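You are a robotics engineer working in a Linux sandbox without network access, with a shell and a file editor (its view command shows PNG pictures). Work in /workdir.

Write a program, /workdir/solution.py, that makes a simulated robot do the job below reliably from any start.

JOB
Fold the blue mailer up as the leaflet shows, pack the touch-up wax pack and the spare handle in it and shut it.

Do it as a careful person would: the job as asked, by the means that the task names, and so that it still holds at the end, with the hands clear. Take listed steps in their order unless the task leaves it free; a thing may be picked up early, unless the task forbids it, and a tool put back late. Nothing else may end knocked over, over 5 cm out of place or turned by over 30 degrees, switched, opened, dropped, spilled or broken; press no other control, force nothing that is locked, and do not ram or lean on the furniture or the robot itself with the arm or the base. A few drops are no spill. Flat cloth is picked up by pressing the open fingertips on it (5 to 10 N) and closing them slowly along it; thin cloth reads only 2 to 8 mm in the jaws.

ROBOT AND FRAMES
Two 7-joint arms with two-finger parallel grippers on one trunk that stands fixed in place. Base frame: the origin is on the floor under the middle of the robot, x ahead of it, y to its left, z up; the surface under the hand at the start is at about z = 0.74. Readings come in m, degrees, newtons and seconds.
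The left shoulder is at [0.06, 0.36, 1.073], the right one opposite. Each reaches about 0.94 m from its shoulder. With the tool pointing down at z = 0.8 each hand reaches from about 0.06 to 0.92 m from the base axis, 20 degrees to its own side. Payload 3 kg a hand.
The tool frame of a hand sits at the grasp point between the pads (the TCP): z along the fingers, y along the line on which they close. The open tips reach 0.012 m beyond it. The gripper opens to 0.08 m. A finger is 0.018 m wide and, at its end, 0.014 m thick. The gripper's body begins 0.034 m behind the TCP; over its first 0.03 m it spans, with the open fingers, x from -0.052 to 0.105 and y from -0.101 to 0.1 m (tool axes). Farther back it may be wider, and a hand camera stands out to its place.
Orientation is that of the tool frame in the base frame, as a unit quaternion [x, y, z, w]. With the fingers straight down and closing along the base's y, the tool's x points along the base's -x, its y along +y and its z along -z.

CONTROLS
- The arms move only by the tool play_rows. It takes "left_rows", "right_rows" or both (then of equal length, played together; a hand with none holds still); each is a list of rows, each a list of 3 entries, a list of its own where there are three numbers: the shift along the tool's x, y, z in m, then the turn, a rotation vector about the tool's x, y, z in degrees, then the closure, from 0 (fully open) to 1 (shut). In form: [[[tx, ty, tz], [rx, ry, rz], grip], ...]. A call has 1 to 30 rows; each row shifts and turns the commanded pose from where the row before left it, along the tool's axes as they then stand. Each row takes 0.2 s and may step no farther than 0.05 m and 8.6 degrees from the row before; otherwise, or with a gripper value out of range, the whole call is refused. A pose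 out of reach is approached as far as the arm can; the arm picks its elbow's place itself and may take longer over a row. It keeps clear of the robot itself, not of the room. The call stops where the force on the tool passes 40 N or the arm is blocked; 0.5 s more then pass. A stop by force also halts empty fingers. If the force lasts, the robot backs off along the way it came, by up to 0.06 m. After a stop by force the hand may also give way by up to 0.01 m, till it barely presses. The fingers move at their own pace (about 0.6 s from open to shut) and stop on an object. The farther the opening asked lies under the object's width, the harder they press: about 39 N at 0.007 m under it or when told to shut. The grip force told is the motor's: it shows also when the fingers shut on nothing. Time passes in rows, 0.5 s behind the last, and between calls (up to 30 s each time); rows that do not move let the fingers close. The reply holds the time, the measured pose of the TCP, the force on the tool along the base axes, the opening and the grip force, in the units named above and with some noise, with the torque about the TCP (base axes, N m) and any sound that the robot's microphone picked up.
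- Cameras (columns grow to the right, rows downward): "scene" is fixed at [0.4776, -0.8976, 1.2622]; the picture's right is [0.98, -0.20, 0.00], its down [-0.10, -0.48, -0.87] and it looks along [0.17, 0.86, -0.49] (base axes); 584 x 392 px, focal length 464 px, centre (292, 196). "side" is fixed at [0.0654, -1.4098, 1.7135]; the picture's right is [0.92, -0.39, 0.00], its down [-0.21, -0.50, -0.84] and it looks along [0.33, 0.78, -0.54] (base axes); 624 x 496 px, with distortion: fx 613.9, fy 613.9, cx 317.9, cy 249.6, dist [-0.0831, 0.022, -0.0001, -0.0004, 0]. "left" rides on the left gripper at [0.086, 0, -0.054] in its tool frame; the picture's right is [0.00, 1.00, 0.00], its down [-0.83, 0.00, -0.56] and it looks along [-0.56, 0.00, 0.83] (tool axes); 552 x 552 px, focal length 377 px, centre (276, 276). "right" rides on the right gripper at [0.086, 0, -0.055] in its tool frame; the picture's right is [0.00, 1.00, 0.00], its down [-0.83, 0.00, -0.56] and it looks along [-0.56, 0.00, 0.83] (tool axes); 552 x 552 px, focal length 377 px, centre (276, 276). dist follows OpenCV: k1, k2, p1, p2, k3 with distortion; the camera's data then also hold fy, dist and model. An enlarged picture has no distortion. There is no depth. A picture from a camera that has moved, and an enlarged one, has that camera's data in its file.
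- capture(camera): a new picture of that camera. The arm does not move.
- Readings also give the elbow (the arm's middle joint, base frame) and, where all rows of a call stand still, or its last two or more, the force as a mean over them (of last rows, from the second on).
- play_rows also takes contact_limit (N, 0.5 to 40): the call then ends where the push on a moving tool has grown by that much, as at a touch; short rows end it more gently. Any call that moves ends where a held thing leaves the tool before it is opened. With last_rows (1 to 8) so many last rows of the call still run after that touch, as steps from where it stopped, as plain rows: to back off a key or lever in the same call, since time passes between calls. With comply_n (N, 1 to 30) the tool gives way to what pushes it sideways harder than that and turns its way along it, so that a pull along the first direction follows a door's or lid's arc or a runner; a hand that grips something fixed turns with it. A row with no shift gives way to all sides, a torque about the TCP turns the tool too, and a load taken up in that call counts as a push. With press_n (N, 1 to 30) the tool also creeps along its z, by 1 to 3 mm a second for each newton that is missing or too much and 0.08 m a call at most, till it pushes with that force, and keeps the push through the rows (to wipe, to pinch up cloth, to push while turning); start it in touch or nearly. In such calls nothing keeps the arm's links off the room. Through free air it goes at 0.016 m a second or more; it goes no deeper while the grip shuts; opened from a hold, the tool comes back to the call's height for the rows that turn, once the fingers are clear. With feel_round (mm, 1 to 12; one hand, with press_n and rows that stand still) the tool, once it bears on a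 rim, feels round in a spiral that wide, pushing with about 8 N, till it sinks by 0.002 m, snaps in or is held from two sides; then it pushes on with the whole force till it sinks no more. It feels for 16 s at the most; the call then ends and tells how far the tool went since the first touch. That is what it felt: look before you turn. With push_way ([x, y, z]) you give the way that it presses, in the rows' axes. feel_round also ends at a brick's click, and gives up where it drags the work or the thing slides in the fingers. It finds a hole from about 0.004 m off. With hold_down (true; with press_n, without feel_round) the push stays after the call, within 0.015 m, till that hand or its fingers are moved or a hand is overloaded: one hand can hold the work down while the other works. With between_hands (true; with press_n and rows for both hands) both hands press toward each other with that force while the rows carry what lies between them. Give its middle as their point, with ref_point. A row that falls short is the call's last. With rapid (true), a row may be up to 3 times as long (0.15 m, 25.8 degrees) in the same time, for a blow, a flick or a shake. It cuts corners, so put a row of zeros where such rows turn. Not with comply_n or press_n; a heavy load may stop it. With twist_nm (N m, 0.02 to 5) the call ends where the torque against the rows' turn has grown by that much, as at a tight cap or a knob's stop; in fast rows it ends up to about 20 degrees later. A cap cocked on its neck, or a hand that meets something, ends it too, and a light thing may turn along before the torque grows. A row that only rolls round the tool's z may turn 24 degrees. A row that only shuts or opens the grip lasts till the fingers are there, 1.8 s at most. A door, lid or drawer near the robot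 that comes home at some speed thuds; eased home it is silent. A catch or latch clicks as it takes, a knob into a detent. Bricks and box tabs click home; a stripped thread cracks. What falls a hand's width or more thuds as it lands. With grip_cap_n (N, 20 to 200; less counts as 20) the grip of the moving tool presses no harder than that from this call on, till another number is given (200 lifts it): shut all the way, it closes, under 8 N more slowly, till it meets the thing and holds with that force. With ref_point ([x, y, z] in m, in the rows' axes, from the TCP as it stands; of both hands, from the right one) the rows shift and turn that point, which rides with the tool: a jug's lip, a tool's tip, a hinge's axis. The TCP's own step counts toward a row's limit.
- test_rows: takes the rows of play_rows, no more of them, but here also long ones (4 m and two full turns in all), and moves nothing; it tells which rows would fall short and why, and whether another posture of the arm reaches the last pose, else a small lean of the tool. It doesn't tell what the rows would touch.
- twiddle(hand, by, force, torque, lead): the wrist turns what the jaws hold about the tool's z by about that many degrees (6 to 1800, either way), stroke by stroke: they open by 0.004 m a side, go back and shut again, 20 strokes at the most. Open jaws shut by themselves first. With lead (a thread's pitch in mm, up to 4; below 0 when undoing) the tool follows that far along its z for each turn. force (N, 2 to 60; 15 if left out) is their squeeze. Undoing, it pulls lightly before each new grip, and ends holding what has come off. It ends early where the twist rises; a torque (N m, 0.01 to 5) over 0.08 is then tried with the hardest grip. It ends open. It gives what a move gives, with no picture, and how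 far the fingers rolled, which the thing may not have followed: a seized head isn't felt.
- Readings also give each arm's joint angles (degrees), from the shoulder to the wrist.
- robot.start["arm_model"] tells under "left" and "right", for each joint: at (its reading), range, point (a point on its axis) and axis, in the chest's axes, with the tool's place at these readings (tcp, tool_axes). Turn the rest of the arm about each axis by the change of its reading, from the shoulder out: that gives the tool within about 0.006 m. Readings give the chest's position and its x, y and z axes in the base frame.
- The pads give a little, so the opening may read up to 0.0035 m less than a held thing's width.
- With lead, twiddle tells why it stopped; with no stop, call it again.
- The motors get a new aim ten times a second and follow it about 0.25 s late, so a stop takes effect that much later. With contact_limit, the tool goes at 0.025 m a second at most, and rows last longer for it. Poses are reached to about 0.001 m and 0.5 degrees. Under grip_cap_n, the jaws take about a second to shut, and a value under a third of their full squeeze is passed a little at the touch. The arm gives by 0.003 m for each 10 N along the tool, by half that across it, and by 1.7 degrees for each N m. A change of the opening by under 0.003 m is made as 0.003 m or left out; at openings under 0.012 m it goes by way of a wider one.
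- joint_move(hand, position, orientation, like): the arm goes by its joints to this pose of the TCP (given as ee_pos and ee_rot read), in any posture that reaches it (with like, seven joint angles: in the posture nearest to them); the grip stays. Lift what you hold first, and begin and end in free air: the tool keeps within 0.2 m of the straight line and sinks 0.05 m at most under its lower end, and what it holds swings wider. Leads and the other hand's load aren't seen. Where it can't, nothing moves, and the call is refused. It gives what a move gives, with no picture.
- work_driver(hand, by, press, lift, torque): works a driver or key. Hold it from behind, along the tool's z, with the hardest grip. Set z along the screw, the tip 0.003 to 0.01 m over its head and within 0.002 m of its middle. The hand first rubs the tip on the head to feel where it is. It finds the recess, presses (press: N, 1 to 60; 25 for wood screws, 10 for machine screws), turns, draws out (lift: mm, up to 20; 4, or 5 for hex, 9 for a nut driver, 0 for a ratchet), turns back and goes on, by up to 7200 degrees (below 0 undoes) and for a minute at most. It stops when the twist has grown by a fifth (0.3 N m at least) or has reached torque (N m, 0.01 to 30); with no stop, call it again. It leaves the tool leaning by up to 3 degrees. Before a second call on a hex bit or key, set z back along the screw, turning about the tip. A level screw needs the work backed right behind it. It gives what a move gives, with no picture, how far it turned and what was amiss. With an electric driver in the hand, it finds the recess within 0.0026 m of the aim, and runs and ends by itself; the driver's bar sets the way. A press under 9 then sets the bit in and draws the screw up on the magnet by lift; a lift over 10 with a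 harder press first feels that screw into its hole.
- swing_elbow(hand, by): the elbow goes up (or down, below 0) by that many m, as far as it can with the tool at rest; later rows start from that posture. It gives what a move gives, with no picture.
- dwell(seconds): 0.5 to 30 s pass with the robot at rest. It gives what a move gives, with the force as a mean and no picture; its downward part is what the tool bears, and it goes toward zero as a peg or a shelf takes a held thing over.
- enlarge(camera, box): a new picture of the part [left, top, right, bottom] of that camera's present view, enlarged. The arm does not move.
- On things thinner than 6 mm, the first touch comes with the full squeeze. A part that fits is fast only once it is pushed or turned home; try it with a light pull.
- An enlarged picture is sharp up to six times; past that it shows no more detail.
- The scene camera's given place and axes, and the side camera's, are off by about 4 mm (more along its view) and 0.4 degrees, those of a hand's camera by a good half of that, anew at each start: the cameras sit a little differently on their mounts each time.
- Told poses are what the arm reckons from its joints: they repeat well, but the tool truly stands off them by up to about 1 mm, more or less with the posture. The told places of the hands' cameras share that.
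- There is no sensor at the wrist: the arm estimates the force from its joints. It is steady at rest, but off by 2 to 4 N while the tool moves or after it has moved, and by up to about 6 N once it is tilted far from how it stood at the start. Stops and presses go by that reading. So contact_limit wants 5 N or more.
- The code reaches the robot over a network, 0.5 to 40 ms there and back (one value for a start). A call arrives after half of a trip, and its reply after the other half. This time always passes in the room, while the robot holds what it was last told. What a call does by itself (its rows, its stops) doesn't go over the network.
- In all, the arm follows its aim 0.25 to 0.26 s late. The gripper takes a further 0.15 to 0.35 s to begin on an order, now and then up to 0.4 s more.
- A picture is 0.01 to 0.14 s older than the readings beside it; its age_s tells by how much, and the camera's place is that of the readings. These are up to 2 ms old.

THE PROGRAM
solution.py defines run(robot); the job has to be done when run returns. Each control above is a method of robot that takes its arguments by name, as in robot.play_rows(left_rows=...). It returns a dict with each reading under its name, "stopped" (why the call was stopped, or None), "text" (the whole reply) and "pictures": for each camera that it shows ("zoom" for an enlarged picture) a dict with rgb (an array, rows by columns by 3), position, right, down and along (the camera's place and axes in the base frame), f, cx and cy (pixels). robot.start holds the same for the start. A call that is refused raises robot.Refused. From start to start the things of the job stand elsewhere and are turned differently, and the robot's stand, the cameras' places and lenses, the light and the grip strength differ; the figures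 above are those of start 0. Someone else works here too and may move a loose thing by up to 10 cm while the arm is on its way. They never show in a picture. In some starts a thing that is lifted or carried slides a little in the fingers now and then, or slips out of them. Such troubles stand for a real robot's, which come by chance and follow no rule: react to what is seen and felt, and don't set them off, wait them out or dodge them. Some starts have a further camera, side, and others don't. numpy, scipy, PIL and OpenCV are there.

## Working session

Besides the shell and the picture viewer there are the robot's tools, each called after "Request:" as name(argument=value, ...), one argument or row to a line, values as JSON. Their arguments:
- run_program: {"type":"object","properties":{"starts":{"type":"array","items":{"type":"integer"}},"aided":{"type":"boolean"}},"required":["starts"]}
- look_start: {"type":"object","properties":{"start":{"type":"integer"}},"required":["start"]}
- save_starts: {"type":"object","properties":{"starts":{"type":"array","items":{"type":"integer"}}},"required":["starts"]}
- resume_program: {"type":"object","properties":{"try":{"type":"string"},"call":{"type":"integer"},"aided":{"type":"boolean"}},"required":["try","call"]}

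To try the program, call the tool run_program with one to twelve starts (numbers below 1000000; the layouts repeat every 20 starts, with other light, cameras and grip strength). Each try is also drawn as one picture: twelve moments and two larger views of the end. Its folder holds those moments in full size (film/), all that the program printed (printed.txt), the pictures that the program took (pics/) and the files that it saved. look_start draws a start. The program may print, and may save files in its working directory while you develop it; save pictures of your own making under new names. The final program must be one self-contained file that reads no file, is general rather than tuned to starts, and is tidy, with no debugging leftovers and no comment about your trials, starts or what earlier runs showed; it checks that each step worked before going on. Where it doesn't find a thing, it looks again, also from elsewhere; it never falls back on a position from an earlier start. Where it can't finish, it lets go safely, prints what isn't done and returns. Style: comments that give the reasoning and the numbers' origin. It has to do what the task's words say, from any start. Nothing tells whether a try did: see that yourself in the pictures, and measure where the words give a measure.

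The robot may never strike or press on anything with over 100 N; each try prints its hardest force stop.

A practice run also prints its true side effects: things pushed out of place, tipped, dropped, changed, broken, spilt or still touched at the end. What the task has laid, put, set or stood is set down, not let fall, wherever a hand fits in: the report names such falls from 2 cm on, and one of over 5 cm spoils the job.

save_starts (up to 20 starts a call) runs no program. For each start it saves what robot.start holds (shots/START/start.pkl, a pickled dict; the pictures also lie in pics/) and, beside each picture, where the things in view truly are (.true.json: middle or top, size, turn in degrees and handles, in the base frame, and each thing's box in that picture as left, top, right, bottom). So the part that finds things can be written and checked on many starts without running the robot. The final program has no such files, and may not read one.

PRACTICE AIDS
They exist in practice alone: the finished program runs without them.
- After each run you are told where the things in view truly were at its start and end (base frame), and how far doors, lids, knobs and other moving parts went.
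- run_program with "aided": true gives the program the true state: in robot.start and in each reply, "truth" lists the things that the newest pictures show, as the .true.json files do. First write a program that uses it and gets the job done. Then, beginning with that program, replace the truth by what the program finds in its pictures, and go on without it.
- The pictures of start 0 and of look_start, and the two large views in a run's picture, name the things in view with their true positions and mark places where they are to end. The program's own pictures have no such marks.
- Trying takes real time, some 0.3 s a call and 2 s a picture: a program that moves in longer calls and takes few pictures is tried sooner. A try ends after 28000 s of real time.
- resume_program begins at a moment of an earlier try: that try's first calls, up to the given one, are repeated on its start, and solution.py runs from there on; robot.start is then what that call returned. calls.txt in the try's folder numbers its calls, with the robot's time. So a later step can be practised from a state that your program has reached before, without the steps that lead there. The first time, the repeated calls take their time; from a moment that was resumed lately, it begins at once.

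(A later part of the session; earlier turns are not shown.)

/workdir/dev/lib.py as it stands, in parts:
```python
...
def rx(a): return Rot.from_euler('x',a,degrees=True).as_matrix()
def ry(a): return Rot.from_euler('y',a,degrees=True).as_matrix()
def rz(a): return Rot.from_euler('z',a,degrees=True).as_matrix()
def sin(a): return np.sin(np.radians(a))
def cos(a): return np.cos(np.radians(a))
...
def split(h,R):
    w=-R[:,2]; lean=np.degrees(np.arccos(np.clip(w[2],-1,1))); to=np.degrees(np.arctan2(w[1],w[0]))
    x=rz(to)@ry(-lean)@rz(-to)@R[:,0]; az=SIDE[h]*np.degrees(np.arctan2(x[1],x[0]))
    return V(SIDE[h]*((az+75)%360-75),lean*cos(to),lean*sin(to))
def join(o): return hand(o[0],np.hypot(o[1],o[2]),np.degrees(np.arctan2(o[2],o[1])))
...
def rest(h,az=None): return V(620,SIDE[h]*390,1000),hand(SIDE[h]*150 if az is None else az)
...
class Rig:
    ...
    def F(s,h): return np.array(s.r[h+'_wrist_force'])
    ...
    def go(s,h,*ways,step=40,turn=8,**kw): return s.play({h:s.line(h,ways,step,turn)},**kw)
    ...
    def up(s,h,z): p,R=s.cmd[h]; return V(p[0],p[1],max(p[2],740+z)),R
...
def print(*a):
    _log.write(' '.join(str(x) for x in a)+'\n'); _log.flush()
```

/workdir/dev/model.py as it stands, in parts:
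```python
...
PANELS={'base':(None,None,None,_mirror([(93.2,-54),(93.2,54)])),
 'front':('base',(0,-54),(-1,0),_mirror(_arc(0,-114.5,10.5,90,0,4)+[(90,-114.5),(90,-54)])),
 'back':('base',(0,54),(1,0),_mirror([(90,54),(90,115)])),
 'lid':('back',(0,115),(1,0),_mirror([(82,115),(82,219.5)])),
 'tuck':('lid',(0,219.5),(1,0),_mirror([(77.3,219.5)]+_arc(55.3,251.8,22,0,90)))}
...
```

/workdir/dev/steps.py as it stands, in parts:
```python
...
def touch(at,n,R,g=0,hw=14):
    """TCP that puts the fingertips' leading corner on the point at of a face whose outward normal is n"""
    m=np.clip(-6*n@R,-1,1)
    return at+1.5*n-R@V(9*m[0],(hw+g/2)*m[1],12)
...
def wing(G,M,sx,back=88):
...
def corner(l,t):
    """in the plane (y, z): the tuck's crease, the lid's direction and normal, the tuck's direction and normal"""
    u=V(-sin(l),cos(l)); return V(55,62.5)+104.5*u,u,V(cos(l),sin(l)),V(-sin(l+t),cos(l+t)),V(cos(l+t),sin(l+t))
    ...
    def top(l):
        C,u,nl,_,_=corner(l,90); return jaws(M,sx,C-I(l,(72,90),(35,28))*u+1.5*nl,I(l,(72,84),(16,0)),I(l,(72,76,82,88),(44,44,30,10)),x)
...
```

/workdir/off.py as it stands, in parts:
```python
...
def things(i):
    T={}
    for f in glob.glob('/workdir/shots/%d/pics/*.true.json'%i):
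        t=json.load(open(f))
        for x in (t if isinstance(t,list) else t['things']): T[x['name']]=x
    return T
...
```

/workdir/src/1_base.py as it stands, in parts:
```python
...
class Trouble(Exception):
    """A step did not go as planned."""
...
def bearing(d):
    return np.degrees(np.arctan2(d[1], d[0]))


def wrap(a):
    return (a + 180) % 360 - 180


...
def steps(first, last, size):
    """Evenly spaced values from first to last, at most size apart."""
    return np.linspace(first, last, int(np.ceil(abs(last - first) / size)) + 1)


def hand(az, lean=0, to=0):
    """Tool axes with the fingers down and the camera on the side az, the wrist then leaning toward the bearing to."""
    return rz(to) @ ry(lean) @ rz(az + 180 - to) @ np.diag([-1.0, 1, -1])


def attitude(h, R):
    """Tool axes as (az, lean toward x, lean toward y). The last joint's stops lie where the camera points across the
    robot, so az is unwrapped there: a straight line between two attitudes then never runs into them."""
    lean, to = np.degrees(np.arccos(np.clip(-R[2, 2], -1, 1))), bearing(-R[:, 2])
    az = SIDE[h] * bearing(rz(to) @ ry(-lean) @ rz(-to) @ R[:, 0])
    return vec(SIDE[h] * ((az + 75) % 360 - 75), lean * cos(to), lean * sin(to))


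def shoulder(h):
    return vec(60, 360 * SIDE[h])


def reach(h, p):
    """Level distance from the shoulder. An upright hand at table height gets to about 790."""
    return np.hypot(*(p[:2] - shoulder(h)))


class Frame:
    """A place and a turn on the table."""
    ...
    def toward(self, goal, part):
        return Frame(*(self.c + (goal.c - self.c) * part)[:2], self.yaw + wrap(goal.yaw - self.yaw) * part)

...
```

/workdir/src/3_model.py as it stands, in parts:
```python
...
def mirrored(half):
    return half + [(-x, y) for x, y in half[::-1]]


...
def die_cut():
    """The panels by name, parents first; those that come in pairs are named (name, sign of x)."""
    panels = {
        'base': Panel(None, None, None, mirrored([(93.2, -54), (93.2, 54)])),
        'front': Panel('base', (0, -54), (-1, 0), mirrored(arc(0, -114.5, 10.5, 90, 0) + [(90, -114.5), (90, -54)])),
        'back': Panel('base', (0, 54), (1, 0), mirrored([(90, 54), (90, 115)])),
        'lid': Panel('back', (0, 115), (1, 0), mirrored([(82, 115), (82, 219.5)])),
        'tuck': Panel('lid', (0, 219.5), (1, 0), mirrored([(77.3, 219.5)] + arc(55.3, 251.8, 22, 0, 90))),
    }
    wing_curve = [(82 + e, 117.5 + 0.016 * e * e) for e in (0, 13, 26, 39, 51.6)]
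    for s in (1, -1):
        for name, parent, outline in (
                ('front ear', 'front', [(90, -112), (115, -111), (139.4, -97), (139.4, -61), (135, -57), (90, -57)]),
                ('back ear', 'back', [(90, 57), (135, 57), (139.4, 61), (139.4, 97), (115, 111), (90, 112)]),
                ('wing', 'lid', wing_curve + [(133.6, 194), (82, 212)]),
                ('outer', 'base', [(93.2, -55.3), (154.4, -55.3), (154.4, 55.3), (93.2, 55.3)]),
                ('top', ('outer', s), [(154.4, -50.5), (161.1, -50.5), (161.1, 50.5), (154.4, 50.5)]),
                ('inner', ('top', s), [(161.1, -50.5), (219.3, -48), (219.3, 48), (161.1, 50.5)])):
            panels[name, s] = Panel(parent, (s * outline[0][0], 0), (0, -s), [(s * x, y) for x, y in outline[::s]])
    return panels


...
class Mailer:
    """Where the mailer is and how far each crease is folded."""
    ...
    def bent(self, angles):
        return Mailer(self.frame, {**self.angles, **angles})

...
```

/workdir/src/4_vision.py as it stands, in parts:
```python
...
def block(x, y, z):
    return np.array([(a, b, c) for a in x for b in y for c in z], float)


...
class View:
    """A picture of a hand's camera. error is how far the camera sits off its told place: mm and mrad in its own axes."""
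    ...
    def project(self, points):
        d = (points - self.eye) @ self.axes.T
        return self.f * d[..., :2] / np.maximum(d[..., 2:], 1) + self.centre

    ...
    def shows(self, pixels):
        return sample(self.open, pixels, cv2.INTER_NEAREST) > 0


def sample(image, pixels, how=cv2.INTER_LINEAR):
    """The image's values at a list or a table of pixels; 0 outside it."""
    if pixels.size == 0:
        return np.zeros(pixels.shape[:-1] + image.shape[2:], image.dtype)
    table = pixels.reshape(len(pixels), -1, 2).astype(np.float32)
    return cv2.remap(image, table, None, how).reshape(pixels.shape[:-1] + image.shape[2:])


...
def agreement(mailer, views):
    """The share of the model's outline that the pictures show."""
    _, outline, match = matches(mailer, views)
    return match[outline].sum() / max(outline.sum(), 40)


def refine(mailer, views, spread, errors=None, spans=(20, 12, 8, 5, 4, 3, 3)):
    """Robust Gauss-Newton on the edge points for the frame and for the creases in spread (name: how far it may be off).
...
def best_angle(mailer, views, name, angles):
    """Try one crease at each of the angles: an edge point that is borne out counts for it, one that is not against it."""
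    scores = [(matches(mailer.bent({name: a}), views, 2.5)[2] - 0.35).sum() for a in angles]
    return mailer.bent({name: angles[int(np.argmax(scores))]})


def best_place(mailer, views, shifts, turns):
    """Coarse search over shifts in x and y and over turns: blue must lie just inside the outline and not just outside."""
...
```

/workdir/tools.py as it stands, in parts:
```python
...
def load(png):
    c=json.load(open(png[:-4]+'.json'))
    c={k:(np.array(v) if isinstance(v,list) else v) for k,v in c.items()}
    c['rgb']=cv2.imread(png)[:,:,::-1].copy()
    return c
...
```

View /workdir/view/a.png

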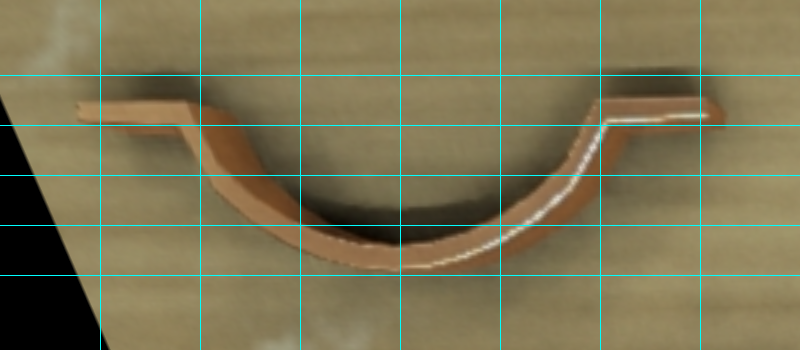

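```bash
cd /workdir && cat > src/2_arms.py <<'EOF'
# ---------------------------------------------------------------------------------------------------- the arms

class Arms:
    """Plays lists of absolute poses as the robot's relative rows."""

    def __init__(self, robot):
        self.robot, self.reading = robot, robot.start
        self.aim = {h: self.measured(h) for h in SIDE}
        self.clicks = 0                 # clicks heard so far
        self.carrying = None            # the hand that has one of the two items in its jaws

    def note(self, reply):
        self.reading = {**self.reading, **reply}
        self.clicks += sum(line.count('click') for line in reply['text'].split('\n') if line.startswith('heard'))
        return reply

    def measured(self, h):
        r = self.reading
        return Pose(1000 * vec(*r[h + '_ee_pos']), Rotation.from_quat(r[h + '_ee_rot']).as_matrix(), self.width(h))

    def width(self, h):
        return float(np.clip(1000 * self.reading[h + '_width'], 0, 80))

    def lift(self, h):
        """The upward force on the tool."""
        return self.reading[h + '_wrist_force'][2]

    def error(self, h, pose):
        """How far the tool is from a pose, in mm and degrees."""
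        now = self.measured(h)
        return np.linalg.norm(now.p - pose.p), np.degrees(Rotation.from_matrix(now.R.T @ pose.R).magnitude())

    def resync(self, h):
        self.aim[h] = self.measured(h)._replace(g=self.aim[h].g)

    def rows(self, h, path):
        rows = []
        for pose in path:
            last = self.aim[h]
            turn = np.degrees(Rotation.from_matrix(last.R.T @ pose.R).as_rotvec())
            rows.append([(last.R.T @ (pose.p - last.p) / 1000).tolist(), turn.tolist(), float(1 - pose.g / 80)])
            self.aim[h] = pose
        return rows

    def play(self, paths, **options):
        """One pose a row; the hands' paths are equally long. Raises Trouble where a hand is stopped or falls short."""
        for i in range(0, len(next(iter(paths.values()))), 30):
            part = {h: path[i:i + 30] for h, path in paths.items()}
            reply = self.note(self.robot.play_rows(**{h + '_rows': self.rows(h, part[h]) for h in part}, **options))
            if reply['stopped']:
                for h in part:
                    self.resync(h)
                if 'left the tool' not in reply['stopped'] or self.carrying in part:
                    raise Trouble(reply['stopped'])
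                # Card that moves between the jaws is told as a loss too; that is no reason to give up the fold.
                for h in part:
                    k = i + int(np.argmin([sum(self.error(h, pose)) for pose in part[h]]))
                    self.move(h, *paths[h][k:], step=3, **options)
                return
            for h in part:
                distance, angle = self.error(h, self.aim[h])
                if distance > 12 + 0.4 * np.linalg.norm(reply[h + '_wrist_force']) or angle > 6:
                    self.resync(h)
                    raise Trouble(f'the {h} hand fell short of its aim')

    def line(self, h, poses, step, turn, count=None):
        path, last = [], self.aim[h]
        for pose in poses:
            g = last.g if pose.g is None else float(np.clip(pose.g, 0, 80))
            a, b = attitude(h, last.R), attitude(h, pose.R)
            swing = abs(b[0] - a[0]) + np.hypot(*(b - a)[1:])
            n = count or max(1, int(np.ceil(max(np.linalg.norm(pose.p - last.p) / step, swing / turn) - 1e-6)))
            for part in np.arange(1, n + 1) / n:
                az, *lean = a + (b - a) * part
                path.append(Pose(last.p + (pose.p - last.p) * part, hand(az, np.hypot(*lean), bearing(lean)), g))
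            last = path[-1]
        return path

    def move(self, h, *poses, step=40, turn=8, **options):
        """Through the poses in straight lines, at most step mm and turn degrees in a row of 0.2 s."""
        self.play({h: self.line(h, poses, step, turn)}, **options)

    def move_together(self, poses, step=40, **options):
        count = max(len(self.line(h, [pose], step, 8)) for h, pose in poses.items())
        self.play({h: self.line(h, [pose], step, 8, count) for h, pose in poses.items()}, **options)

    def feel(self, h, *poses):
        """A slow move that should meet nothing. 10 N is well over the force reading's drift of 2 to 4 N."""
        self.move(h, *poses, step=5, contact_limit=10)

    def settle(self, h):
        """In free air the tool stands on the robot's own aim, so whatever the sum of the rows has drifted is taken out."""
        aim = self.aim[h]
        distance, angle = self.error(h, aim)
        if distance > 1 or angle > 0.7:
            self.resync(h)
            self.move(h, aim)

    def approach(self, h, *poses):
        self.move(h, *poses)
        self.settle(h)

    def press(self, h, pose_at, force):
        """Bear down till the force is reached; pose_at(z) is the pose z above first touch. The arm gives 1 mm for 3 N."""
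        self.feel(h, pose_at(2))
        idle = self.lift(h)
        for depth in np.arange(2.5, 11, 1.5):
            self.move(h, pose_at(-depth), step=3)
            if self.lift(h) - idle > force - 2:
                return
        raise Trouble('nothing was felt under the fingers')

    def grip(self, h, g):
        self.move(h, self.aim[h]._replace(g=g))

    def raised(self, h, height):
        """The hand's aim, taken up till the TCP is at least that high over the table."""
        p, R, g = self.aim[h]
        return Pose(vec(p[0], p[1], max(p[2], TABLE + height)), R, g)

    def wait(self, seconds):
        self.note(self.robot.dwell(seconds=seconds))

    def unwind(self, h):
        """Moves near the wrist's straight position leave the elbow swung aside; put it back up. Free air only."""
        if abs(self.reading[h + '_joint angles'][2]) < 25:
            return
        p, R, _ = self.aim[h]
        swivel = SIDE[h] * bearing(p[:2] - shoulder(h))
        like = [swivel, 8, 0, 120, 0, 50, SIDE[h] * attitude(h, R)[0] - swivel - 181]
        try:
            self.note(self.robot.joint_move(hand=h, position=(p / 1000).tolist(), like=[float(q) for q in like],
                                            orientation=Rotation.from_matrix(R).as_quat().tolist()))
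        except self.robot.Refused:
            return
        self.resync(h)


EOF
cat > src/5_table.py <<'EOF'
# ---------------------------------------------------------------------------------------------------- table and items

CELL = 3.0                                                          # side of a cell of the maps of the table
MAP = np.stack(np.meshgrid(np.arange(330, 1050, CELL), np.arange(-750, 750, CELL), indexing='ij'), -1)


def cells(points):
    """(column, row) in the maps of points on the table."""
    return (np.asarray(points)[..., 1::-1] - MAP[0, 0, ::-1]) / CELL


def top_view(views, images, z):
    """The mean of one image for each view, laid on the level z over the table; nan where no view shows the cell."""
    points = np.dstack([MAP, np.full(MAP.shape[:2], TABLE + z)])
    shown = [view.shows(view.project(points)) for view in views]
    total = sum(sample(image, view.project(points)) * s for view, image, s in zip(views, images, shown))
    return np.where(sum(shown) > 0, total / np.maximum(sum(shown), 1), np.nan).astype(np.float32)


def warm(view):
    """1 on wood and the handle: they are a good deal redder than blue, unlike floor, paper and card."""
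    red, blue = view.rgb[..., 0], view.rgb[..., 2]
    return (red - blue > 0.135 * (red + blue + 12)).astype(np.float32)


def tints(view):
    """How much redder (log of red over green) and how much greyer (blue over red) each pixel is than the wood near it.
    Ratios are the same in light and shadow, and the comparison takes out the camera's cast."""
    log = np.log(view.rgb + 8)
    ratios = np.dstack([log[..., 0] - log[..., 1], log[..., 2] - log[..., 0]])
    wood = (warm(view) * view.open)[..., None] + 1e-6
    for _ in range(2):
        near = cv2.blur(ratios * wood, (91, 91)) / cv2.blur(wood, (91, 91))[..., None]
        wood = wood * (abs(ratios - near) < (0.08, 0.15)).all(2, keepdims=True) + 1e-6
    return np.moveaxis(ratios - near, 2, 0)


def find_blank(views):
    """The flat blank: the largest blue patch on the table gives a first place, the search over all turns the rest."""
    blue = (top_view(views, [view.blue for view in views], 3) > 0.5).astype(np.uint8)
    count, _, stats, middles = cv2.connectedComponentsWithStats(blue)
    if count < 2:
        raise Trouble('no blue card is in view')
    column, row = middles[1 + stats[1:, cv2.CC_STAT_AREA].argmax()]
    guess = Mailer(Frame(*MAP[int(row), int(column)], 0), {})
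    return refine(best_place(guess, views, steps(-105, 105, 15), steps(0, 354, 6)), views, {})


def find_table(views):
    """x of the table's near edge, which runs across the robot's front, and the map of the bare or card-covered top."""
    wood = top_view(views, [warm(view) for view in views], 0)
    # Across the edge the floor turns into wood in every column at once; the legs and the card spoil only some columns.
    band = np.nan_to_num(wood[:, abs(MAP[0, :, 1]) < 450], nan=0.5)
    rise = (band[4:] - band[:-4]).mean(1)
    rows = np.flatnonzero(MAP[2:-2, 0, 0] < 700)
    k = rows[rise[rows].argmax()]
    if rise[k] < 0.25:
        raise Trouble("the table's edge is not in view")
    near = slice(max(k - 4, 0), k + 5)
    edge = np.average(MAP[2:-2, 0, 0][near], weights=np.maximum(rise[near], 0) ** 2)
    card = top_view(views, [view.blue for view in views], 3)
    return edge, (wood + card > 0.6) & (MAP[..., 0] > edge)


def strap(line, thickness):
    """A bent strip as four-cornered pieces."""
    line = np.array(line, float)
    along = np.diff(line, axis=0)
    side = along[:, ::-1] * (-1, 1) / np.linalg.norm(along, axis=1, keepdims=True) * thickness / 2
    return [np.array([a - s, b - s, b + s, a + s]) for a, b, s in zip(line, line[1:], side)]


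# Both items are 18 high, with x along their length. grip is the y at which the jaws close on `width`, and `opening` what
# they open to before. The handle lies on its side: a 4.5 mm strap, its feet toward +y and its bow toward -y.
Item = namedtuple('Item', 'name pieces grip width opening')
WAX = Item('wax pack', strap([(-45, 0), (45, 0)], 36), 0, 36, 54)
HANDLE = Item('handle', strap(mirrored([(62.5, 14.3), (41.5, 14.3), (34, 1), (25, -6.7), (13, -12.2), (4, -14.2)]), 4.5),
              -14.2, 4.5, 26)


def item_image(item, view, mailer):
    """From -1 to 1: how much each pixel has the item's colour. The wax pack is white and navy, the handle copper."""
    red, grey = tints(view)
    image = np.clip((red - 0.075) / 0.05 if item is HANDLE else (grey - 0.15) / 0.08, -1, 1).astype(np.float32)
    card = np.zeros(image.shape, np.uint8)
    for i, name in enumerate(NAMES):
        outline = np.pad(PANELS[name].outline, ((0, 0), (0, 1)))
        cv2.fillPoly(card, [view.project(mailer.points([i] * len(outline), outline)).astype(np.int32)], 1)
    # The card is greyer than wood as well, and so is the blur along its edge.
    image[cv2.dilate(card * (view.blue > 0), np.ones((7, 7), np.uint8)) > 0] = -0.3
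    return image * view.open


def silhouette(item, frame, view, corner, shape, floor):
    """The item as this view would show it, drawn into a window of the picture whose top left pixel is corner."""
    image = np.zeros((2 * shape[0], 2 * shape[1]), np.uint8)
    for piece in item.pieces:
        solid = np.vstack([np.pad(piece, ((0, 0), (0, 1)), constant_values=z) for z in (floor, floor + 18)])
        pixels = (view.project(frame.out(solid)) - corner) * 2 + 0.5
        cv2.fillConvexPoly(image, cv2.convexHull(np.round(pixels * 8).astype(np.int32)), 255, shift=3)
    return cv2.resize(image, shape[::-1], interpolation=cv2.INTER_AREA) / 255


def fit_item(item, guess, views, images, floor=0):
    """Shift and turn the item till it covers most of its colour. Returns its frame and the overlap (0 to 1) of the two."""
    windows = []
    for view, image in zip(views, images):
        pixels = view.project(guess.out(block((-85, 85), (-45, 45), (floor, floor + 18))))
        (left, top), (right, bottom) = np.clip([pixels.min(0), pixels.max(0)], 0, image.shape[::-1]).astype(int)
        if view.shows(view.project(guess.out([(0, 0, 9)])))[0]:
            windows.append((view, vec(left, top), image[top:bottom, left:right]))
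    if not windows:
        return guess, 0

    def drawn(x):
        return [(silhouette(item, Frame(*x), view, corner, part.shape, floor), part) for view, corner, part in windows]

    x = vec(*guess.c[:2], guess.yaw)
    x = minimize(lambda x: -sum((shape * part).sum() for shape, part in drawn(x)), x, method='Nelder-Mead',
                 options={'initial_simplex': x + np.vstack([np.zeros(3), 4 * np.eye(3)]), 'xatol': 0.2, 'fatol': 5}).x
    both = either = 0
    for shape, part in drawn(x):
        inside, around = (shape > 0.5) & (part != 0), cv2.dilate(shape, np.ones((13, 13), np.uint8)) > 0.5
        both, either = both + (inside & (part > 0)).sum(), either + (inside | (around & (part > 0))).sum()
    return Frame(*x), both / max(either, 1)


def find_item(item, views, mailer, area):
    """The item's frame, or None: slide its footprint over the part `area` of the map, then fit it in the pictures."""
    images = [item_image(item, view, mailer) for view in views]
    colour = np.nan_to_num(top_view(views, images, 11), nan=-0.5)
    found = []
    for yaw in range(0, 360 if item is HANDLE else 180, 10):
        foot = np.zeros((61, 61), np.uint8)
        for piece in item.pieces:
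            cv2.fillConvexPoly(foot, np.round((piece @ rz(yaw)[1::-1, :2].T / CELL + 30) * 8).astype(np.int32), 1, shift=3)
        ring = cv2.dilate(foot, np.ones((11, 11), np.uint8)) - cv2.dilate(foot, np.ones((5, 5), np.uint8))
        score = np.where(area, cv2.filter2D(colour, -1, foot / foot.sum() - ring / ring.sum()), -9)
        found.append((score.max(), yaw, MAP.reshape(-1, 2)[score.argmax()]))
    _, yaw, place = max(found, key=lambda f: f[0])
    frame, overlap = fit_item(item, Frame(*place, yaw), views, images)
    return frame if overlap > 0.45 else None


EOF
cat > /tmp/t2.py <<'EOF'
import sys; sys.path.insert(0,'/workdir')
from off import *
import off
_f=off.fit_item; ov=[]
def fi(*a,**k):
    r=_f(*a,**k); ov.append(r[1]); return r
off.fit_item=fi
for i in list(range(100,120))+list(range(0,20)):
    s=pickle.load(open('shots/%d/start.pkl'%i,'rb')); T=things(i); F=lambda n:Frame(T[n]['centre'][0]*1000,T[n]['centre'][1]*1000,T[n]['yaw'])
    vs=[View(h,s,np.zeros(6)) for h in SIDE]; t=time.time(); M=Mailer(F('blue mailer'),{})
    try: edge,top=find_table(vs)
    except Trouble: edge=0
    o='%d edge %.1f'%(i,edge)
    for item,n in ((WAX,'touch-up wax pack'),(HANDLE,'spare handle')):
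        f=find_item(item,vs,M,MAP[...,0]>max(edge,440)); seen=any(v.shows(v.project(F(n).out([(-45,0,9),(45,0,9)]))).all() for v in vs) if n in T else 0
        o+=' | %s %.2f '%('vis' if seen else '---',ov[-1])
        o+='None' if f is None else '%s %.1f'%((f.c-F(n).c)[:2],wrap((f.yaw-F(n).yaw)*(2 if item is WAX else 1))/(2 if item is WAX else 1))
    print(o,'t %.1f'%(time.time()-t))
EOF
python3 /tmp/t2.py
```

```text
100 edge 439.3 | vis 0.97 [2.  1.8] 0.1 | --- 0.85 [1.5 3.8] -0.5 t 0.6
101 edge 0.0 | --- 0.61 [460.7 194.9] 18.5 | vis 0.95 [-0.9 -0.6] 0.4 t 0.5
102 edge 0.0 | vis 0.97 [ 0.3 -0.3] 0.0 | vis 0.90 [-3.   1.1] -0.1 t 0.5
103 edge 0.0 | vis 0.98 [-1.4  0. ] 0.8 | vis 0.90 [-1.  -3.1] 0.4 t 0.5
104 edge 0.0 | vis 0.97 [-3.7 -0.4] 0.6 | --- 0.37 None t 0.5
105 edge 432.9 | vis 0.98 [-3.8 -0.4] 0.1 | --- 0.88 [-4.4 -0.5] 0.9 t 0.5
106 edge 435.3 | vis 0.98 [-2.3 -0.3] 0.4 | vis 0.92 [-4.3 -3.6] -0.5 t 0.5
107 edge 0.0 | vis 0.98 [-0.3 -2.8] -0.3 | vis 0.85 [ 1.  -0.8] 0.1 t 0.5
108 edge 0.0 | vis 0.98 [-1.5 -2.1] 1.0 | vis 0.88 [-3.5 -1.6] 1.0 t 0.5
109 edge 480.7 | vis 0.95 [-3.3 -1.9] 0.3 | vis 0.91 [ 2.  -2.6] -0.8 t 0.5
110 edge 538.6 | --- 0.90 [357.8 409.6] 25.6 | vis 0.78 [-2.5 -3.9] -0.4 t 0.5
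111 edge 0.0 | --- 0.63 [342.8 623.3] -50.5 | vis 0.92 [ 2.2 -2.1] -0.2 t 0.5
112 edge 0.0 | vis 0.97 [ 0.3 -2.6] 0.1 | vis 0.92 [-2.1 -0.5] -0.4 t 0.5
113 edge 0.0 | vis 0.97 [4.8 6.1] 0.2 | vis 0.78 [-1.7  1.2] 0.5 t 0.5
114 edge 0.0 | vis 0.97 [ 2.4 -0.6] -0.2 | --- 0.46 [-408.2  388.6] 46.2 t 0.5
115 edge 490.5 | --- 0.66 [-332.2 -416. ] -26.8 | vis 0.91 [0.2 0.3] -0.7 t 0.5
116 edge 489.7 | vis 0.96 [0.1 1.6] -0.4 | vis 0.91 [-1.3 -5.5] -0.3 t 0.5
117 edge 439.4 | --- 0.64 [191.5 380.8] 83.6 | vis 0.86 [-3.2  1. ] 0.2 t 0.5
118 edge 481.2 | --- 0.62 [209.7 599.8] -69.3 | vis 0.91 [-1.8 -1.6] -0.5 t 0.5
119 edge 487.5 | vis 0.97 [-4.1  0. ] 0.5 | --- 0.65 [-319.7 -832.4] -161.1 t 0.5
0 edge 0.0 | vis 0.97 [-1.9 -0.6] -0.8 | --- 0.80 [3.4 3.2] -0.0 t 0.5
1 edge 439.4 | --- 0.98 [ 1.3 -0.9] 0.1 | vis 0.94 [-0.2 -1.9] 0.7 t 0.5
2 edge 0.0 | vis 0.99 [-4.1 -1.1] -0.1 | --- 0.37 None t 0.5
3 edge 433.9 | vis 0.97 [-3.   1.3] 0.3 | vis 0.90 [-1.6 -1.6] 0.4 t 0.5
4 edge 0.0 | --- 0.66 [-165.4 -411.3] -89.0 | vis 0.90 [0.4 2.5] -0.1 t 0.5
5 edge 436.9 | vis 0.98 [0.9 2.2] 0.2 | vis 0.87 [-0.4 -2.9] 0.4 t 0.5
6 edge 509.3 | vis 0.98 [ 2.6 -3.9] 0.6 | vis 0.95 [ 0.4 -1.5] -0.4 t 0.5
7 edge 439.5 | vis 0.98 [ 3.8 -2.7] 0.1 | --- 0.90 [-0.7  0.5] 1.4 t 0.5
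8 edge 0.0 | vis 0.96 [-5.5  4.5] -0.2 | --- 0.54 [-365.5  127.5] -152.9 t 0.5
9 edge 0.0 | vis 0.98 [-0.1  1.6] 0.4 | vis 0.89 [0.8 2.7] -0.2 t 0.5
10 edge 478.3 | vis 0.98 [ 4.1 -1.3] 0.3 | vis 0.79 [-1.6  2.2] -0.4 t 0.5
11 edge 484.8 | vis 0.98 [ 1.1 -1. ] 0.5 | vis 0.90 [-1.   4.7] 0.3 t 0.5
12 edge 0.0 | --- 0.64 [400.1 512.8] -67.9 | vis 0.90 [-1.5 -3.8] -0.3 t 0.5
13 edge 0.0 | vis 0.99 [-1.5 -1.4] -0.9 | vis 0.88 [-1.5  1.8] 0.2 t 0.5
14 edge 0.0 | --- 0.78 [353.3 395. ] 1.4 | vis 0.89 [-0.5  3.7] -0.2 t 0.5
15 edge 0.0 | vis 0.96 [-9.3  1.8] 0.3 | vis 0.93 [-2.5 -1.1] -0.1 t 0.5
16 edge 481.9 | vis 0.97 [-1.4  2.2] -0.4 | vis 0.88 [-0.8 -2.8] -0.1 t 0.5
17 edge 0.0 | vis 0.98 [-0.7  1.9] -0.2 | vis 0.95 [-1.6 -0.8] 0.1 t 0.5
18 edge 0.0 | --- 0.78 [184.5 589.3] -17.0 | vis 0.84 [-1.7 -0.1] -0.1 t 0.5
19 edge 0.0 | vis 0.97 [1.8 3.8] 0.4 | vis 0.93 [-1.9  5.5] 0.4 t 0.5
```

```bash
cd /workdir && python3 - <<'EOF'
s=open('src/5_table.py').read()
s=s.replace("""    band = np.nan_to_num(wood[:, abs(MAP[0, :, 1]) < 450], nan=0.5)
    rise = (band[4:] - band[:-4]).mean(1)
""","""    band = wood[:, abs(MAP[0, :, 1]) < 450]
    rise = np.nan_to_num(band[4:] - band[:-4]).mean(1)
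""")
s=s.replace("return frame if overlap > 0.45 else None","return frame if overlap > item.overlap else None")
s=s.replace("'name pieces grip width opening')","'name pieces grip width opening overlap')").replace("0, 36, 54)","0, 36, 54, 0.85)").replace("-14.2, 4.5, 26)","-14.2, 4.5, 26, 0.68)")
s=s.replace("# they open to before. The handle lies on its side: a 4.5 mm strap, its feet toward +y and its bow toward -y.","# they open to before; a fit counts from `overlap` on, which for a thin thing is less. The handle lies on its side:\n# a 4.5 mm strap, its feet toward +y and its bow toward -y.")
open('src/5_table.py','w').write(s)
EOF
cat > src/6_poses.py <<'EOF'
# ---------------------------------------------------------------------------------------------------- hand poses
# M is the mailer's frame and s the sign of x on the side that a hand works from. Once the box faces the robot,
# s = 1 is the right hand's side. Hands lean sideways wherever they can: a lean toward the shoulder straightens the wrist.

HAND_AT = {1: 'right', -1: 'left'}


def outward(s):
    return 90 - 90 * s


def lookout(h, target, az, slant, distance):
    """The open hand with its camera at the bearing az from the target (mirrored for the right hand), looking down at it
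    slant degrees off the vertical. The target is 27 degrees off the tool's z: mid-picture, clear of the fingers."""
    az *= SIDE[h]
    R = hand(az, slant - 27, az)
    eye = target + distance * vec(sin(slant) * cos(az), sin(slant) * sin(az), cos(slant))
    return Pose(eye - R @ vec(86, 0, -54), R, 80)


def touch(at, normal, R, half_width=14):
    """The TCP that puts the leading corner of the shut fingertips on the point `at` of a face with that normal."""
    lead = np.clip(-6 * normal @ R, -1, 1)
    return at + 1.5 * normal - R @ vec(9 * lead[0], half_width * lead[1], 12)


def in_frame(M, axes, origin, tcp, R, g):
    return M.pose(origin + axes @ tcp, axes @ R, g, (0, 0, 0))


# The cage: two shut hands stand in opposite inside corners of the flat blank, which then follows them exactly.
CAGES = [((-s * 139.4, -55.3), back) for s in (1, -1) for back in ((s * 139.4, 55.3), (s * 77.3, 219.5))]


def cage_pose(M, corner, az, gap, z):
    half = vec(9, 14) if az % 180 == 0 else vec(14, 9)
    return M.pose((*(corner + np.sign(corner) * (half + gap)), z), hand(az), 0)


def plan_cage(start, goal):
    """Corners for the two hands and the farthest frame on the way to goal that they can take the blank to, or None.
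    The hands must stay in reach, and within 52 degrees of side by side, or the arms get in each other's way."""
    for part in (1, 0.75, 0.5, 0.35, 0.2):
        options = []
        for left, right in CAGES + [pair[::-1] for pair in CAGES]:
            strain = 0
            for k in (0, 0.5, 1):
                l, r = start.toward(goal, part * k).out([(*left, 0), (*right, 0)])
                strain = max(strain, abs(wrap(bearing(l - r) - 90)) / 52,
                             (reach('left', l) - 600) / 160, (reach('right', r) - 600) / 160)
            options.append((strain, left, right))
        strain, left, right = min(options)
        if strain < 1:
            return {'left': left, 'right': right}, start.toward(goal, part)
    return None


def ramp(M, sy, x, angle, radius, lean):
    """Shut fingertips on the outer face of the front (sy = -1) or back wall at that angle, radius from its crease."""
    R, normal = hand(-90 * sy, lean, 90 * sy), vec(0, sy * sin(angle), -cos(angle))
    at = vec(x, sy * (54 + radius * cos(angle)), 1.5 + radius * sin(angle)) + 1.5 * normal
    return M.pose(at, R, 0, (9 * np.clip(-8 * normal @ R[:, 0], -1, 1), 0, 12))


def wall_frame(sy, angle):
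    """Axes and origin of the front or back wall; when it stands upright, the axes are the mailer's own."""
    return rx(sy * (angle - 90)), vec(0, sy * 54, 1.5)


def clamp_pose(M, x, lean, angle, z=47, g=None):
    """The jaws astride the front wall, in line with it, so that shutting them doesn't tip the box."""
    out = outward(np.sign(x))
    return in_frame(M, *wall_frame(-1, angle), vec(x, 0, z), hand(out, lean, out), g)


def front_ear_pose(M, s, wall, angle, z=41):
    """Upright fingers on the outer face of a front ear; the card bears on their flare, which is 16 wide there."""
    R = hand(-90, 6, outward(s))
    at = vec(s * 90, 0, z) + np.interp(angle, (0, 90), (22, 27)) * vec(s * cos(angle), sin(angle), 0)
    return in_frame(M, *wall_frame(-1, wall), touch(at, vec(s * sin(angle), -cos(angle), 0), R, 16), R, 0)


def back_ear_pose(M, s, wall, angle):
    """The rear finger of a part-open hand sweeps a back ear from the side, under the wing. With the jaws open
    the camera stays in front of the wing; they shut as the ear goes round, to fit between it and the front ear."""
    def by_angle(angles, values):
        return np.interp(angle, angles, values)

    out = outward(s)
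    axes, origin = wall_frame(1, wall + by_angle((-10, 20, 70, 110), (0, 5, 5, 0)))
    g = by_angle((-40, 0, 70, 110), (78, 36, 36, 0))
    R = rx(4) @ hand(out + 180, by_angle((70, 120), (62, 58)), out)
    at = (vec(s * 90, 0, by_angle((60, 120), (44, 31))) + 1.5 * vec(s * sin(angle), cos(angle), 0)
          + by_angle((50, 110), (38, 27)) * vec(s * cos(angle), -sin(angle), 0))
    corner = vec(9, np.sign(R[1, 1]) * (g / 2 + by_angle((80, 100), (0, 14))), 12)
    return in_frame(M, axes, origin, at - R @ corner, R, g)


def side_face(s, outer, rolled, along):
    """A point on the outer face of a side strip, `along` the inner wall, and the normal there.
    outer is the outer wall's angle and rolled that of the two creases of the wall's top together."""
    def way(a):
        return vec(s * cos(a), 0, sin(a))

    normal = way(outer + rolled - 90)
    return (vec(s * 93.2, 0, 1.5) + 61.2 * way(outer) + 6.7 * way(outer + rolled / 2) + along * way(outer + rolled)
            + 1.5 * normal), normal


def side_ramp(M, s, outer, along, lean):
    R = hand(outward(s) + 180, lean, outward(s))
    at, normal = side_face(s, outer, 0, along)
    return M.pose(at + vec(0, -8, 0), R, 0, (9 * np.clip(-8 * normal @ R[:, 0], -1, 1), 0, 12))


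def side_roll(M, s, outer, rolled, along, lean, g=None):
    """The inner fingertip on the inner wall; without g, the jaws are so wide that the other one backs the outer wall."""
    at, normal = side_face(s, outer, rolled, along)
    across = vec(-s * cos(lean), 0, sin(lean))
    if g is None:
        g = (95.2 + 20 * max(0, -sin(lean)) - s * at[0]) / cos(lean)
    at = at - across * (g / 2 + 7 - 7 * np.clip(5 * normal @ across, -1, 1))
    return M.pose(at + vec(0, -4, 0), hand(-90, lean, outward(s)), g)


def roll_path(M, s):
    """Stand the strip up and roll its inner wall over and down. Toward the end the hand leans inward, which lifts
    the inner fingertip: it then pushes the wall sideways instead of jamming the tabs on the floor."""
    at = np.interp
    return ([side_roll(M, s, a, 0, at(a, (30, 90), (48, 42)), 40, at(a, (40, 90), (0, 44))) for a in range(28, 89, 4)]
            + [side_roll(M, s, 90, b, at(b, (0, 90), (42, 38)), at(b, (0, 90), (40, 28)), at(b, (0, 60), (44, 52)))
               for b in range(0, 90, 6)]
            + [side_roll(M, s, 90, b, at(b, (90, 156), (38, 42)), at(b, (90, 150), (28, -12))) for b in range(90, 157, 3)])


def pinch_pose(M, s, g, lean, z):
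    """The jaws round both walls of a side, which are 9.7 thick together."""
    across = vec(-s * cos(lean), 0, sin(lean))
    return M.pose(vec(s * (95.2 - 20 * sin(lean)), -4, z) + across * max(g, 9.7) / 2, hand(-90, lean, outward(s)), g)


def lid_frame(back, lid):
    """Axes (x, outward, along the lid) and the origin on the lid's crease."""
    axes, origin = wall_frame(1, back)
    return axes @ rx(lid), origin + axes @ vec(0, 0, 61)


def wing_pose(M, s, back, lid, angle):
    """Shut fingers from the side on a wing's outer face. The push tilts back wall and lid forward by 3 and 5 degrees."""
    def by_angle(angles, values):
        return np.interp(angle, angles, values)

    R = rz(-s * by_angle((0, 60, 150), (5, 15, 8))) @ hand(outward(s) + 180, 68, outward(s))
    at = vec(s * 82, 0, by_angle((60, 110), (40, 50))) + by_angle((60, 120), (33, 31)) * vec(s * cos(angle), -sin(angle), 0)
    frame = lid_frame(back + by_angle((0, 20, 70, 110), (0, 3, 3, -1)), lid + by_angle((0, 20, 70, 110), (1, 3, 3, -1)))
    return in_frame(M, *frame, touch(at, vec(s * sin(angle), cos(angle), 0), R), R, 0)


def tuck_pose(M, s, back, lid, height=42, g=None):
    """The jaws astride the tuck flap, which stands upright whatever the lid's angle."""
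    axes, origin = lid_frame(back, lid)
    return M.pose(origin + axes @ vec(s * 35, 0, 104.5) + vec(0, 0, height), hand(outward(s), 25, outward(s)), g, (0, 0, 0))


def wall_top_pose(M, s, z):
    """Both fingertips end-on on the outer edge of a side wall's top, leaning out so that lid and wing pass the hand."""
    return M.pose((s * 94.7, 4, z), hand(outward(s), 39, outward(s)), 66, (-3, 0, 12))


def on_lid(lid, short, off=1.5):
    """(y, z) of the point `short` before the lid's far crease and `off` outside its mid-plane, the back wall upright."""
    return vec(55, 62.5) + (104.5 - short) * vec(-sin(lid), cos(lid)) + off * vec(cos(lid), sin(lid))


def lid_push_pose(M, s, lid, off=0):
    """Shut fingers from the side on the lid's outer face. A push on the tuck flap would only fold that."""
    R = hand(outward(s) + 180, 62, outward(s))
    return M.pose(touch(vec(s * 64, *on_lid(lid, 22, off)), vec(0, cos(lid), sin(lid)), R), R, 0, (0, 0, 0))


def astride_pose(M, s, rear, lean, g):
    """The rear fingertip's inner corner at rear = (y, z), the wrist leaning toward the front."""
    return M.pose((-s * 10, *(rear - g / 2 * vec(cos(lean), sin(lean)))), hand(outward(s), lean, -90), g)


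def vee_pose(M, s, lid, tuck, short, along):
    """One fingertip on the lid and one on the tuck flap. Both creases spring against them, so both angles are set."""
    rear, a = on_lid(lid, short), lid + tuck
    across = rear - (on_lid(lid, 0, 0) + along * vec(-sin(a), cos(a)) + 1.5 * vec(cos(a), sin(a)))
    return astride_pose(M, s, rear, bearing(across), np.hypot(*across))


def grasp_axes(h, at, azimuths):
    """Tool axes for taking a thing at `at` with the camera at one of the azimuths: upright, or leaning as little as the
    reach asks, and rather along the thing than across it, which would tilt the pads. None if it is out of reach."""
    options = []
    for az in azimuths:
        turn = (SIDE[h] * az + 75) % 360 - 75
        for along in range(-30, 31, 5):
            for across in (-10, -5, 0, 5, 10):
                R = rz(az) @ ry(along) @ rx(across) @ hand(0)
                if -45 < turn < 245 and reach(h, at - 190 * R[:, 2]) < 780:
                    options.append((abs(along) + 3 * abs(across) + abs(turn - 120) / 40, len(options), R))
    return min(options)[2] if options else None


EOF
cat > src/7_job.py <<'EOF'
# ---------------------------------------------------------------------------------------------------- the job

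class Job:
    def __init__(self, robot):
        self.robot, self.arms = robot, Arms(robot)
        self.errors = {h: np.zeros(6) for h in SIDE}    # of the hand cameras
        self.mailer = self.edge = self.top = None
        self.places = {}                                # item's name: its frame on the table
        self.holder = None                              # the hand that holds the mailer
        self.clamped = None                             # (x, lean, angle) of its hold, if that is on the front wall
        self.near = -1                                  # sign of x on the blank's side toward the robot

    # ------------------------------------------------------------------------------------------------ looking

    def travel(self, h, pose):
        """Up to a height that clears the upright lid (225) and over to a pose, through free air."""
        arms = self.arms
        height = max(pose.p[2], TABLE + 265)
        if arms.error(h, pose)[0] < 40 and pose.p[2] == height:
            return arms.approach(h, pose)
        arms.approach(h, arms.raised(h, 265), pose._replace(p=vec(*pose.p[:2], height)), pose)

    def shoot(self, h):
        reply = self.arms.note(self.robot.capture(camera=h))
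        return View(h, {**self.arms.reading, **reply}, self.errors[h])

    def views_from(self, poses):
        for h, pose in poses.items():
            if max(self.arms.error(h, pose)) > 8:
                self.travel(h, pose)
                self.arms.unwind(h)
        return [self.shoot(h) for h in poses]

    def lookouts(self, az=105, slant=42):
        flat = self.mailer.angles.get('back', 0) < 45
        target = self.mailer.frame.out((0, 50, 0) if flat else (0, 20, 50))
        return {h: lookout(h, target, az, slant, 500 if flat else 400) for h in SIDE if h != self.holder}

    def track(self, views, scans, search):
        """Fit the mailer from where it last was. scans gives the angles to try for creases that have just been worked."""
        mailer = best_place(self.mailer, views, steps(-130, 130, 13), steps(-42, 42, 6)) if search else self.mailer
        spread = {name: 4 for name, angle in mailer.angles.items() if angle}
        mailer = refine(mailer, views, {**spread, **dict.fromkeys(scans, 15)}, spans=(20, 12, 8, 5))
        for name, angles in scans.items():
            mailer = best_angle(mailer, views, name, angles)
        return refine(mailer, views, {**spread, **dict.fromkeys(scans, 4)}, spans=(8, 5, 4, 3))

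    def look(self, scans=None):
        """Measure the mailer with the hands that are free; if it isn't where it was, search wider and from elsewhere."""
        for az, slant in ((105, 42), (140, 35), (80, 30)):
            views = self.views_from(self.lookouts(az, slant))
            for search in (False, True):
                mailer = self.track(views, scans or {}, search)
                if agreement(mailer, views) > 0.62:
                    self.mailer = mailer
                    return mailer.frame
        raise Trouble('the mailer does not look as it should')

    def confirm(self, hands):
        """A last look from just above the mailer: someone may have moved it while the hands were on their way."""
        views = [self.shoot(h) for h in hands]
        mailer = refine(self.mailer, views, {}, spans=(8, 5))
        if agreement(mailer, views) < 0.35 or mailer.frame.gap(self.mailer.frame) > 8:
            raise Trouble('the mailer has been moved')

    def table_views(self, x=500):
        """Each half of the table from 450 above, the cameras over its near edge."""
        return self.views_from({h: lookout(h, vec(x + 120, SIDE[h] * 340, TABLE), 180, 15, 466) for h in SIDE})

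    def survey(self):
        """Find the blank, calibrate the cameras on it from bearings 120 degrees apart, and map the table."""
        views = self.table_views() + self.views_from({h: lookout(h, vec(630, 0, TABLE), 105, 42, 560) for h in SIDE})
        self.mailer = find_blank(views)
        views += self.views_from({h: lookout(h, self.mailer.frame.out((0, 50, 0)) * (0.5, 0.5, 1) + vec(300, 0, 0), 60, 42, 420)
                                  for h in SIDE})
        self.mailer = refine(self.mailer, views, {}, self.errors, (12, 8, 5, 4, 3, 3))
        if min(agreement(self.mailer, [view]) for view in views[2:]) < 0.7:
            raise Trouble('the pictures of the blank do not agree')
        self.edge, self.top = find_table(views)
        self.near = -1 if abs(self.mailer.frame.yaw) < 90 else 1
        self.spot_items(views, (WAX, HANDLE))

    def spot_items(self, views, items):
        area = (MAP[..., 0] > self.edge) & (cv2.blur(self.top.astype(np.float32), (41, 41)) > 0.4)
        for item in items:
            self.places[item.name] = find_item(item, views, self.mailer, area)

    def locate(self, item):
        """Where an item lies: where it was last seen, or else looked for over the whole table, from two places."""
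        for x in (500, 580):
            if self.places[item.name] is None:
                self.spot_items(self.table_views(x) + self.views_from(self.lookouts()), [item])
        if self.places[item.name] is None:
            raise Trouble(f'the {item.name} is not to be seen')
        return self.places[item.name]

    # ------------------------------------------------------------------------------------------------ trying again

    def let_go(self):
        """Out of whatever the hands are in, the holder last: jaws open, back along the fingers, then up."""
        arms = self.arms
        for h in sorted(SIDE, key=lambda h: h == self.holder):
            p, R, g = arms.aim[h]
            if p[2] > TABLE + 260 or h == arms.carrying:
                continue
            if arms.width(h) > g + 1.5:
                arms.grip(h, arms.width(h) + 14)
            for way in (-R[:, 2], vec(0, 0, 1)):
                try:
                    arms.move(h, Pose(arms.aim[h].p + 70 * way, R, None), step=8)
                    break
                except Trouble:
                    continue
            arms.approach(h, arms.raised(h, 265))
        self.holder = self.clamped = None

    def attempt(self, what, step, *args, tries=3):
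        """Each step looks, works, looks again and raises Trouble if it hasn't got there; it then gets another go."""
        for _ in range(tries):
            try:
                return step(*args)
            except Trouble as trouble:
                print(f'{what}: {trouble}')
                self.let_go()
        raise Trouble(what)

    def fold_done(self, name, least, expected):
        """Measure a crease that has just been worked."""
        self.mailer = self.mailer.bent({name: expected})
        self.look({name: steps(-30, 126, 3)})
        if self.mailer.angles[name] < least:
            raise Trouble(f'it stands at {self.mailer.angles[name]:.0f} degrees only')

    # ------------------------------------------------------------------------------------------------ the items

    def pick(self, item, side_on):
        """Take an item from the table; returns the hand. side_on: with the camera on the side that packing needs."""
        arms = self.arms
        frame = self.locate(item)
        h = 'left' if frame.c[1] > 0 else 'right'
        self.places[item.name] = None
        for _ in range(4):
            at = frame.out((0, item.grip, 0))
            # To be packed, the handle's bow must point away from the robot while the camera points to the arm's side.
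            R = grasp_axes(h, at, [frame.yaw + 90 - 90 * SIDE[h]] if side_on else [frame.yaw, frame.yaw + 180])
            if R is None:
                raise Trouble(f'the {item.name} is out of reach')
            # The fingertips take the top 8 mm only, so that the item hangs low enough when the hand is over the box.
            grasp = Pose(at + vec(0, 0, 10) - R @ vec(*TIP), R, item.opening)
            hover = grasp._replace(p=grasp.p - 70 * R[:, 2], g=80)
            self.travel(h, hover) if arms.error(h, hover)[0] > 60 else arms.approach(h, hover)
            seen = find_item(item, [self.shoot(h)], self.mailer, np.linalg.norm(MAP - at[:2], axis=2) < 140)
            if seen is None:
                raise Trouble(f'the {item.name} is not where it was')
            if item is WAX and abs(wrap(seen.yaw - frame.yaw)) > 90:
                seen = Frame(*seen.c[:2], seen.yaw + 180)
            frame, gap = seen, seen.gap(frame)
            if gap < 4:
                break
        else:
            raise Trouble(f'the {item.name} does not lie still')
        arms.move(h, grasp._replace(p=grasp.p - 25 * R[:, 2]), step=12)
        arms.feel(h, grasp)
        arms.grip(h, 0)
        if abs(arms.width(h) - item.width) > 3.5:
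            raise Trouble(f'the jaws missed the {item.name}')
        arms.carrying = h
        return h, frame

    def carry_item(self, h, item, *poses, **options):
        try:
            self.arms.move(h, *poses, **options)
        finally:
            if self.arms.width(h) < item.width / 2:
                self.arms.carrying = None
        if not self.arms.carrying:
            raise Trouble(f'the {item.name} slipped out')

    def put_down(self, h, item, pose):
        """Lower the item the last 15 mm by feel, and let go of it wherever that ends."""
        arms = self.arms
        try:
            arms.feel(h, pose)
        except Trouble:
            pass
        arms.carrying = None
        arms.grip(h, item.width + 8)
        arms.move(h, Pose(arms.aim[h].p - 45 * pose.R[:, 2], pose.R, None), step=10)

    def clearance(self):
        """Map of how far each cell is from the room that the work needs: the strip in which the box is folded, with
        the low sweep of the leaning hands beside it, and the way of the flat blank to the table's edge."""
        x, y = MAP[..., 0] - self.edge, abs(MAP[..., 1])
        free = ~((y < 375) | ((x < 90) & (y < 470))).astype(bool)
        if not self.mailer.angles:
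            for part in steps(0, 1, 0.05):
                points = cells(self.mailer.frame.toward(self.station('edge'), part).out(BLANK.point))
                column, row = np.clip(points, 0, np.array(free.shape[::-1]) - 1).astype(int).T
                free[row, column] = False
        return cv2.distanceTransform(free.astype(np.uint8), cv2.DIST_L2, 3) * CELL

    def park(self, item):
        """Set an item aside, lengthwise to the robot, unless it is out of the way and can be taken as packing needs."""
        frame, clearance = self.locate(item), self.clearance()
        h = 'left' if frame.c[1] > 0 else 'right'
        at = frame.out((0, item.grip, 0))
        R = grasp_axes(h, at, [frame.yaw + 90 - 90 * SIDE[h]] if item is HANDLE else [frame.yaw, frame.yaw + 180])
        corners = frame.out(np.pad(np.vstack(item.pieces), ((0, 0), (0, 1))))
        if R is not None and R[2, 2] < -0.999 and sample(clearance, cells(corners)).min() > 12:
            return
        bare = self.top.copy()
        for other, place in self.places.items():
            if place is not None and other != item.name:
                bare &= np.linalg.norm(MAP - place.c[:2], axis=2) > 100
        bare |= (np.linalg.norm(MAP - frame.c[:2], axis=2) < 70) & (MAP[..., 0] > self.edge + 30)
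        fits = cv2.erode((bare & (clearance > 15)).astype(np.uint8), np.ones((51, 15), np.uint8)) > 0
        fits &= (np.linalg.norm(MAP - shoulder(h), axis=2) < 730) & (MAP[..., 1] * SIDE[h] > 0)
        if not fits.any():
            raise Trouble(f'there is no room to set the {item.name} aside')
        # Nearest to where it lies, but rather inward than out toward the table's end.
        cost = np.linalg.norm(MAP - frame.c[:2], axis=2) + 2 * abs(MAP[..., 1])
        spot = MAP.reshape(-1, 2)[np.where(fits, cost, np.inf).argmin()]
        h, frame = self.pick(item, False)
        p, R, _ = self.arms.aim[h]
        turn = wrap(2 * -frame.yaw) / 2
        if not -45 < SIDE[h] * (attitude(h, R)[0] + turn) < 245:
            turn -= 180 * np.sign(turn)
        goal = Frame(*spot, frame.yaw + turn)
        down = Pose(goal.c + rz(turn) @ (p - frame.c) + vec(0, 0, 1), rz(turn) @ R, None)
        # It travels 25 mm up: clear of the card and of the other item, and no harm is done if it slips.
        above = down._replace(p=down.p + vec(0, 0, 25))
        self.carry_item(h, item, Pose(p + vec(0, 0, 25), R, None), above, step=15)
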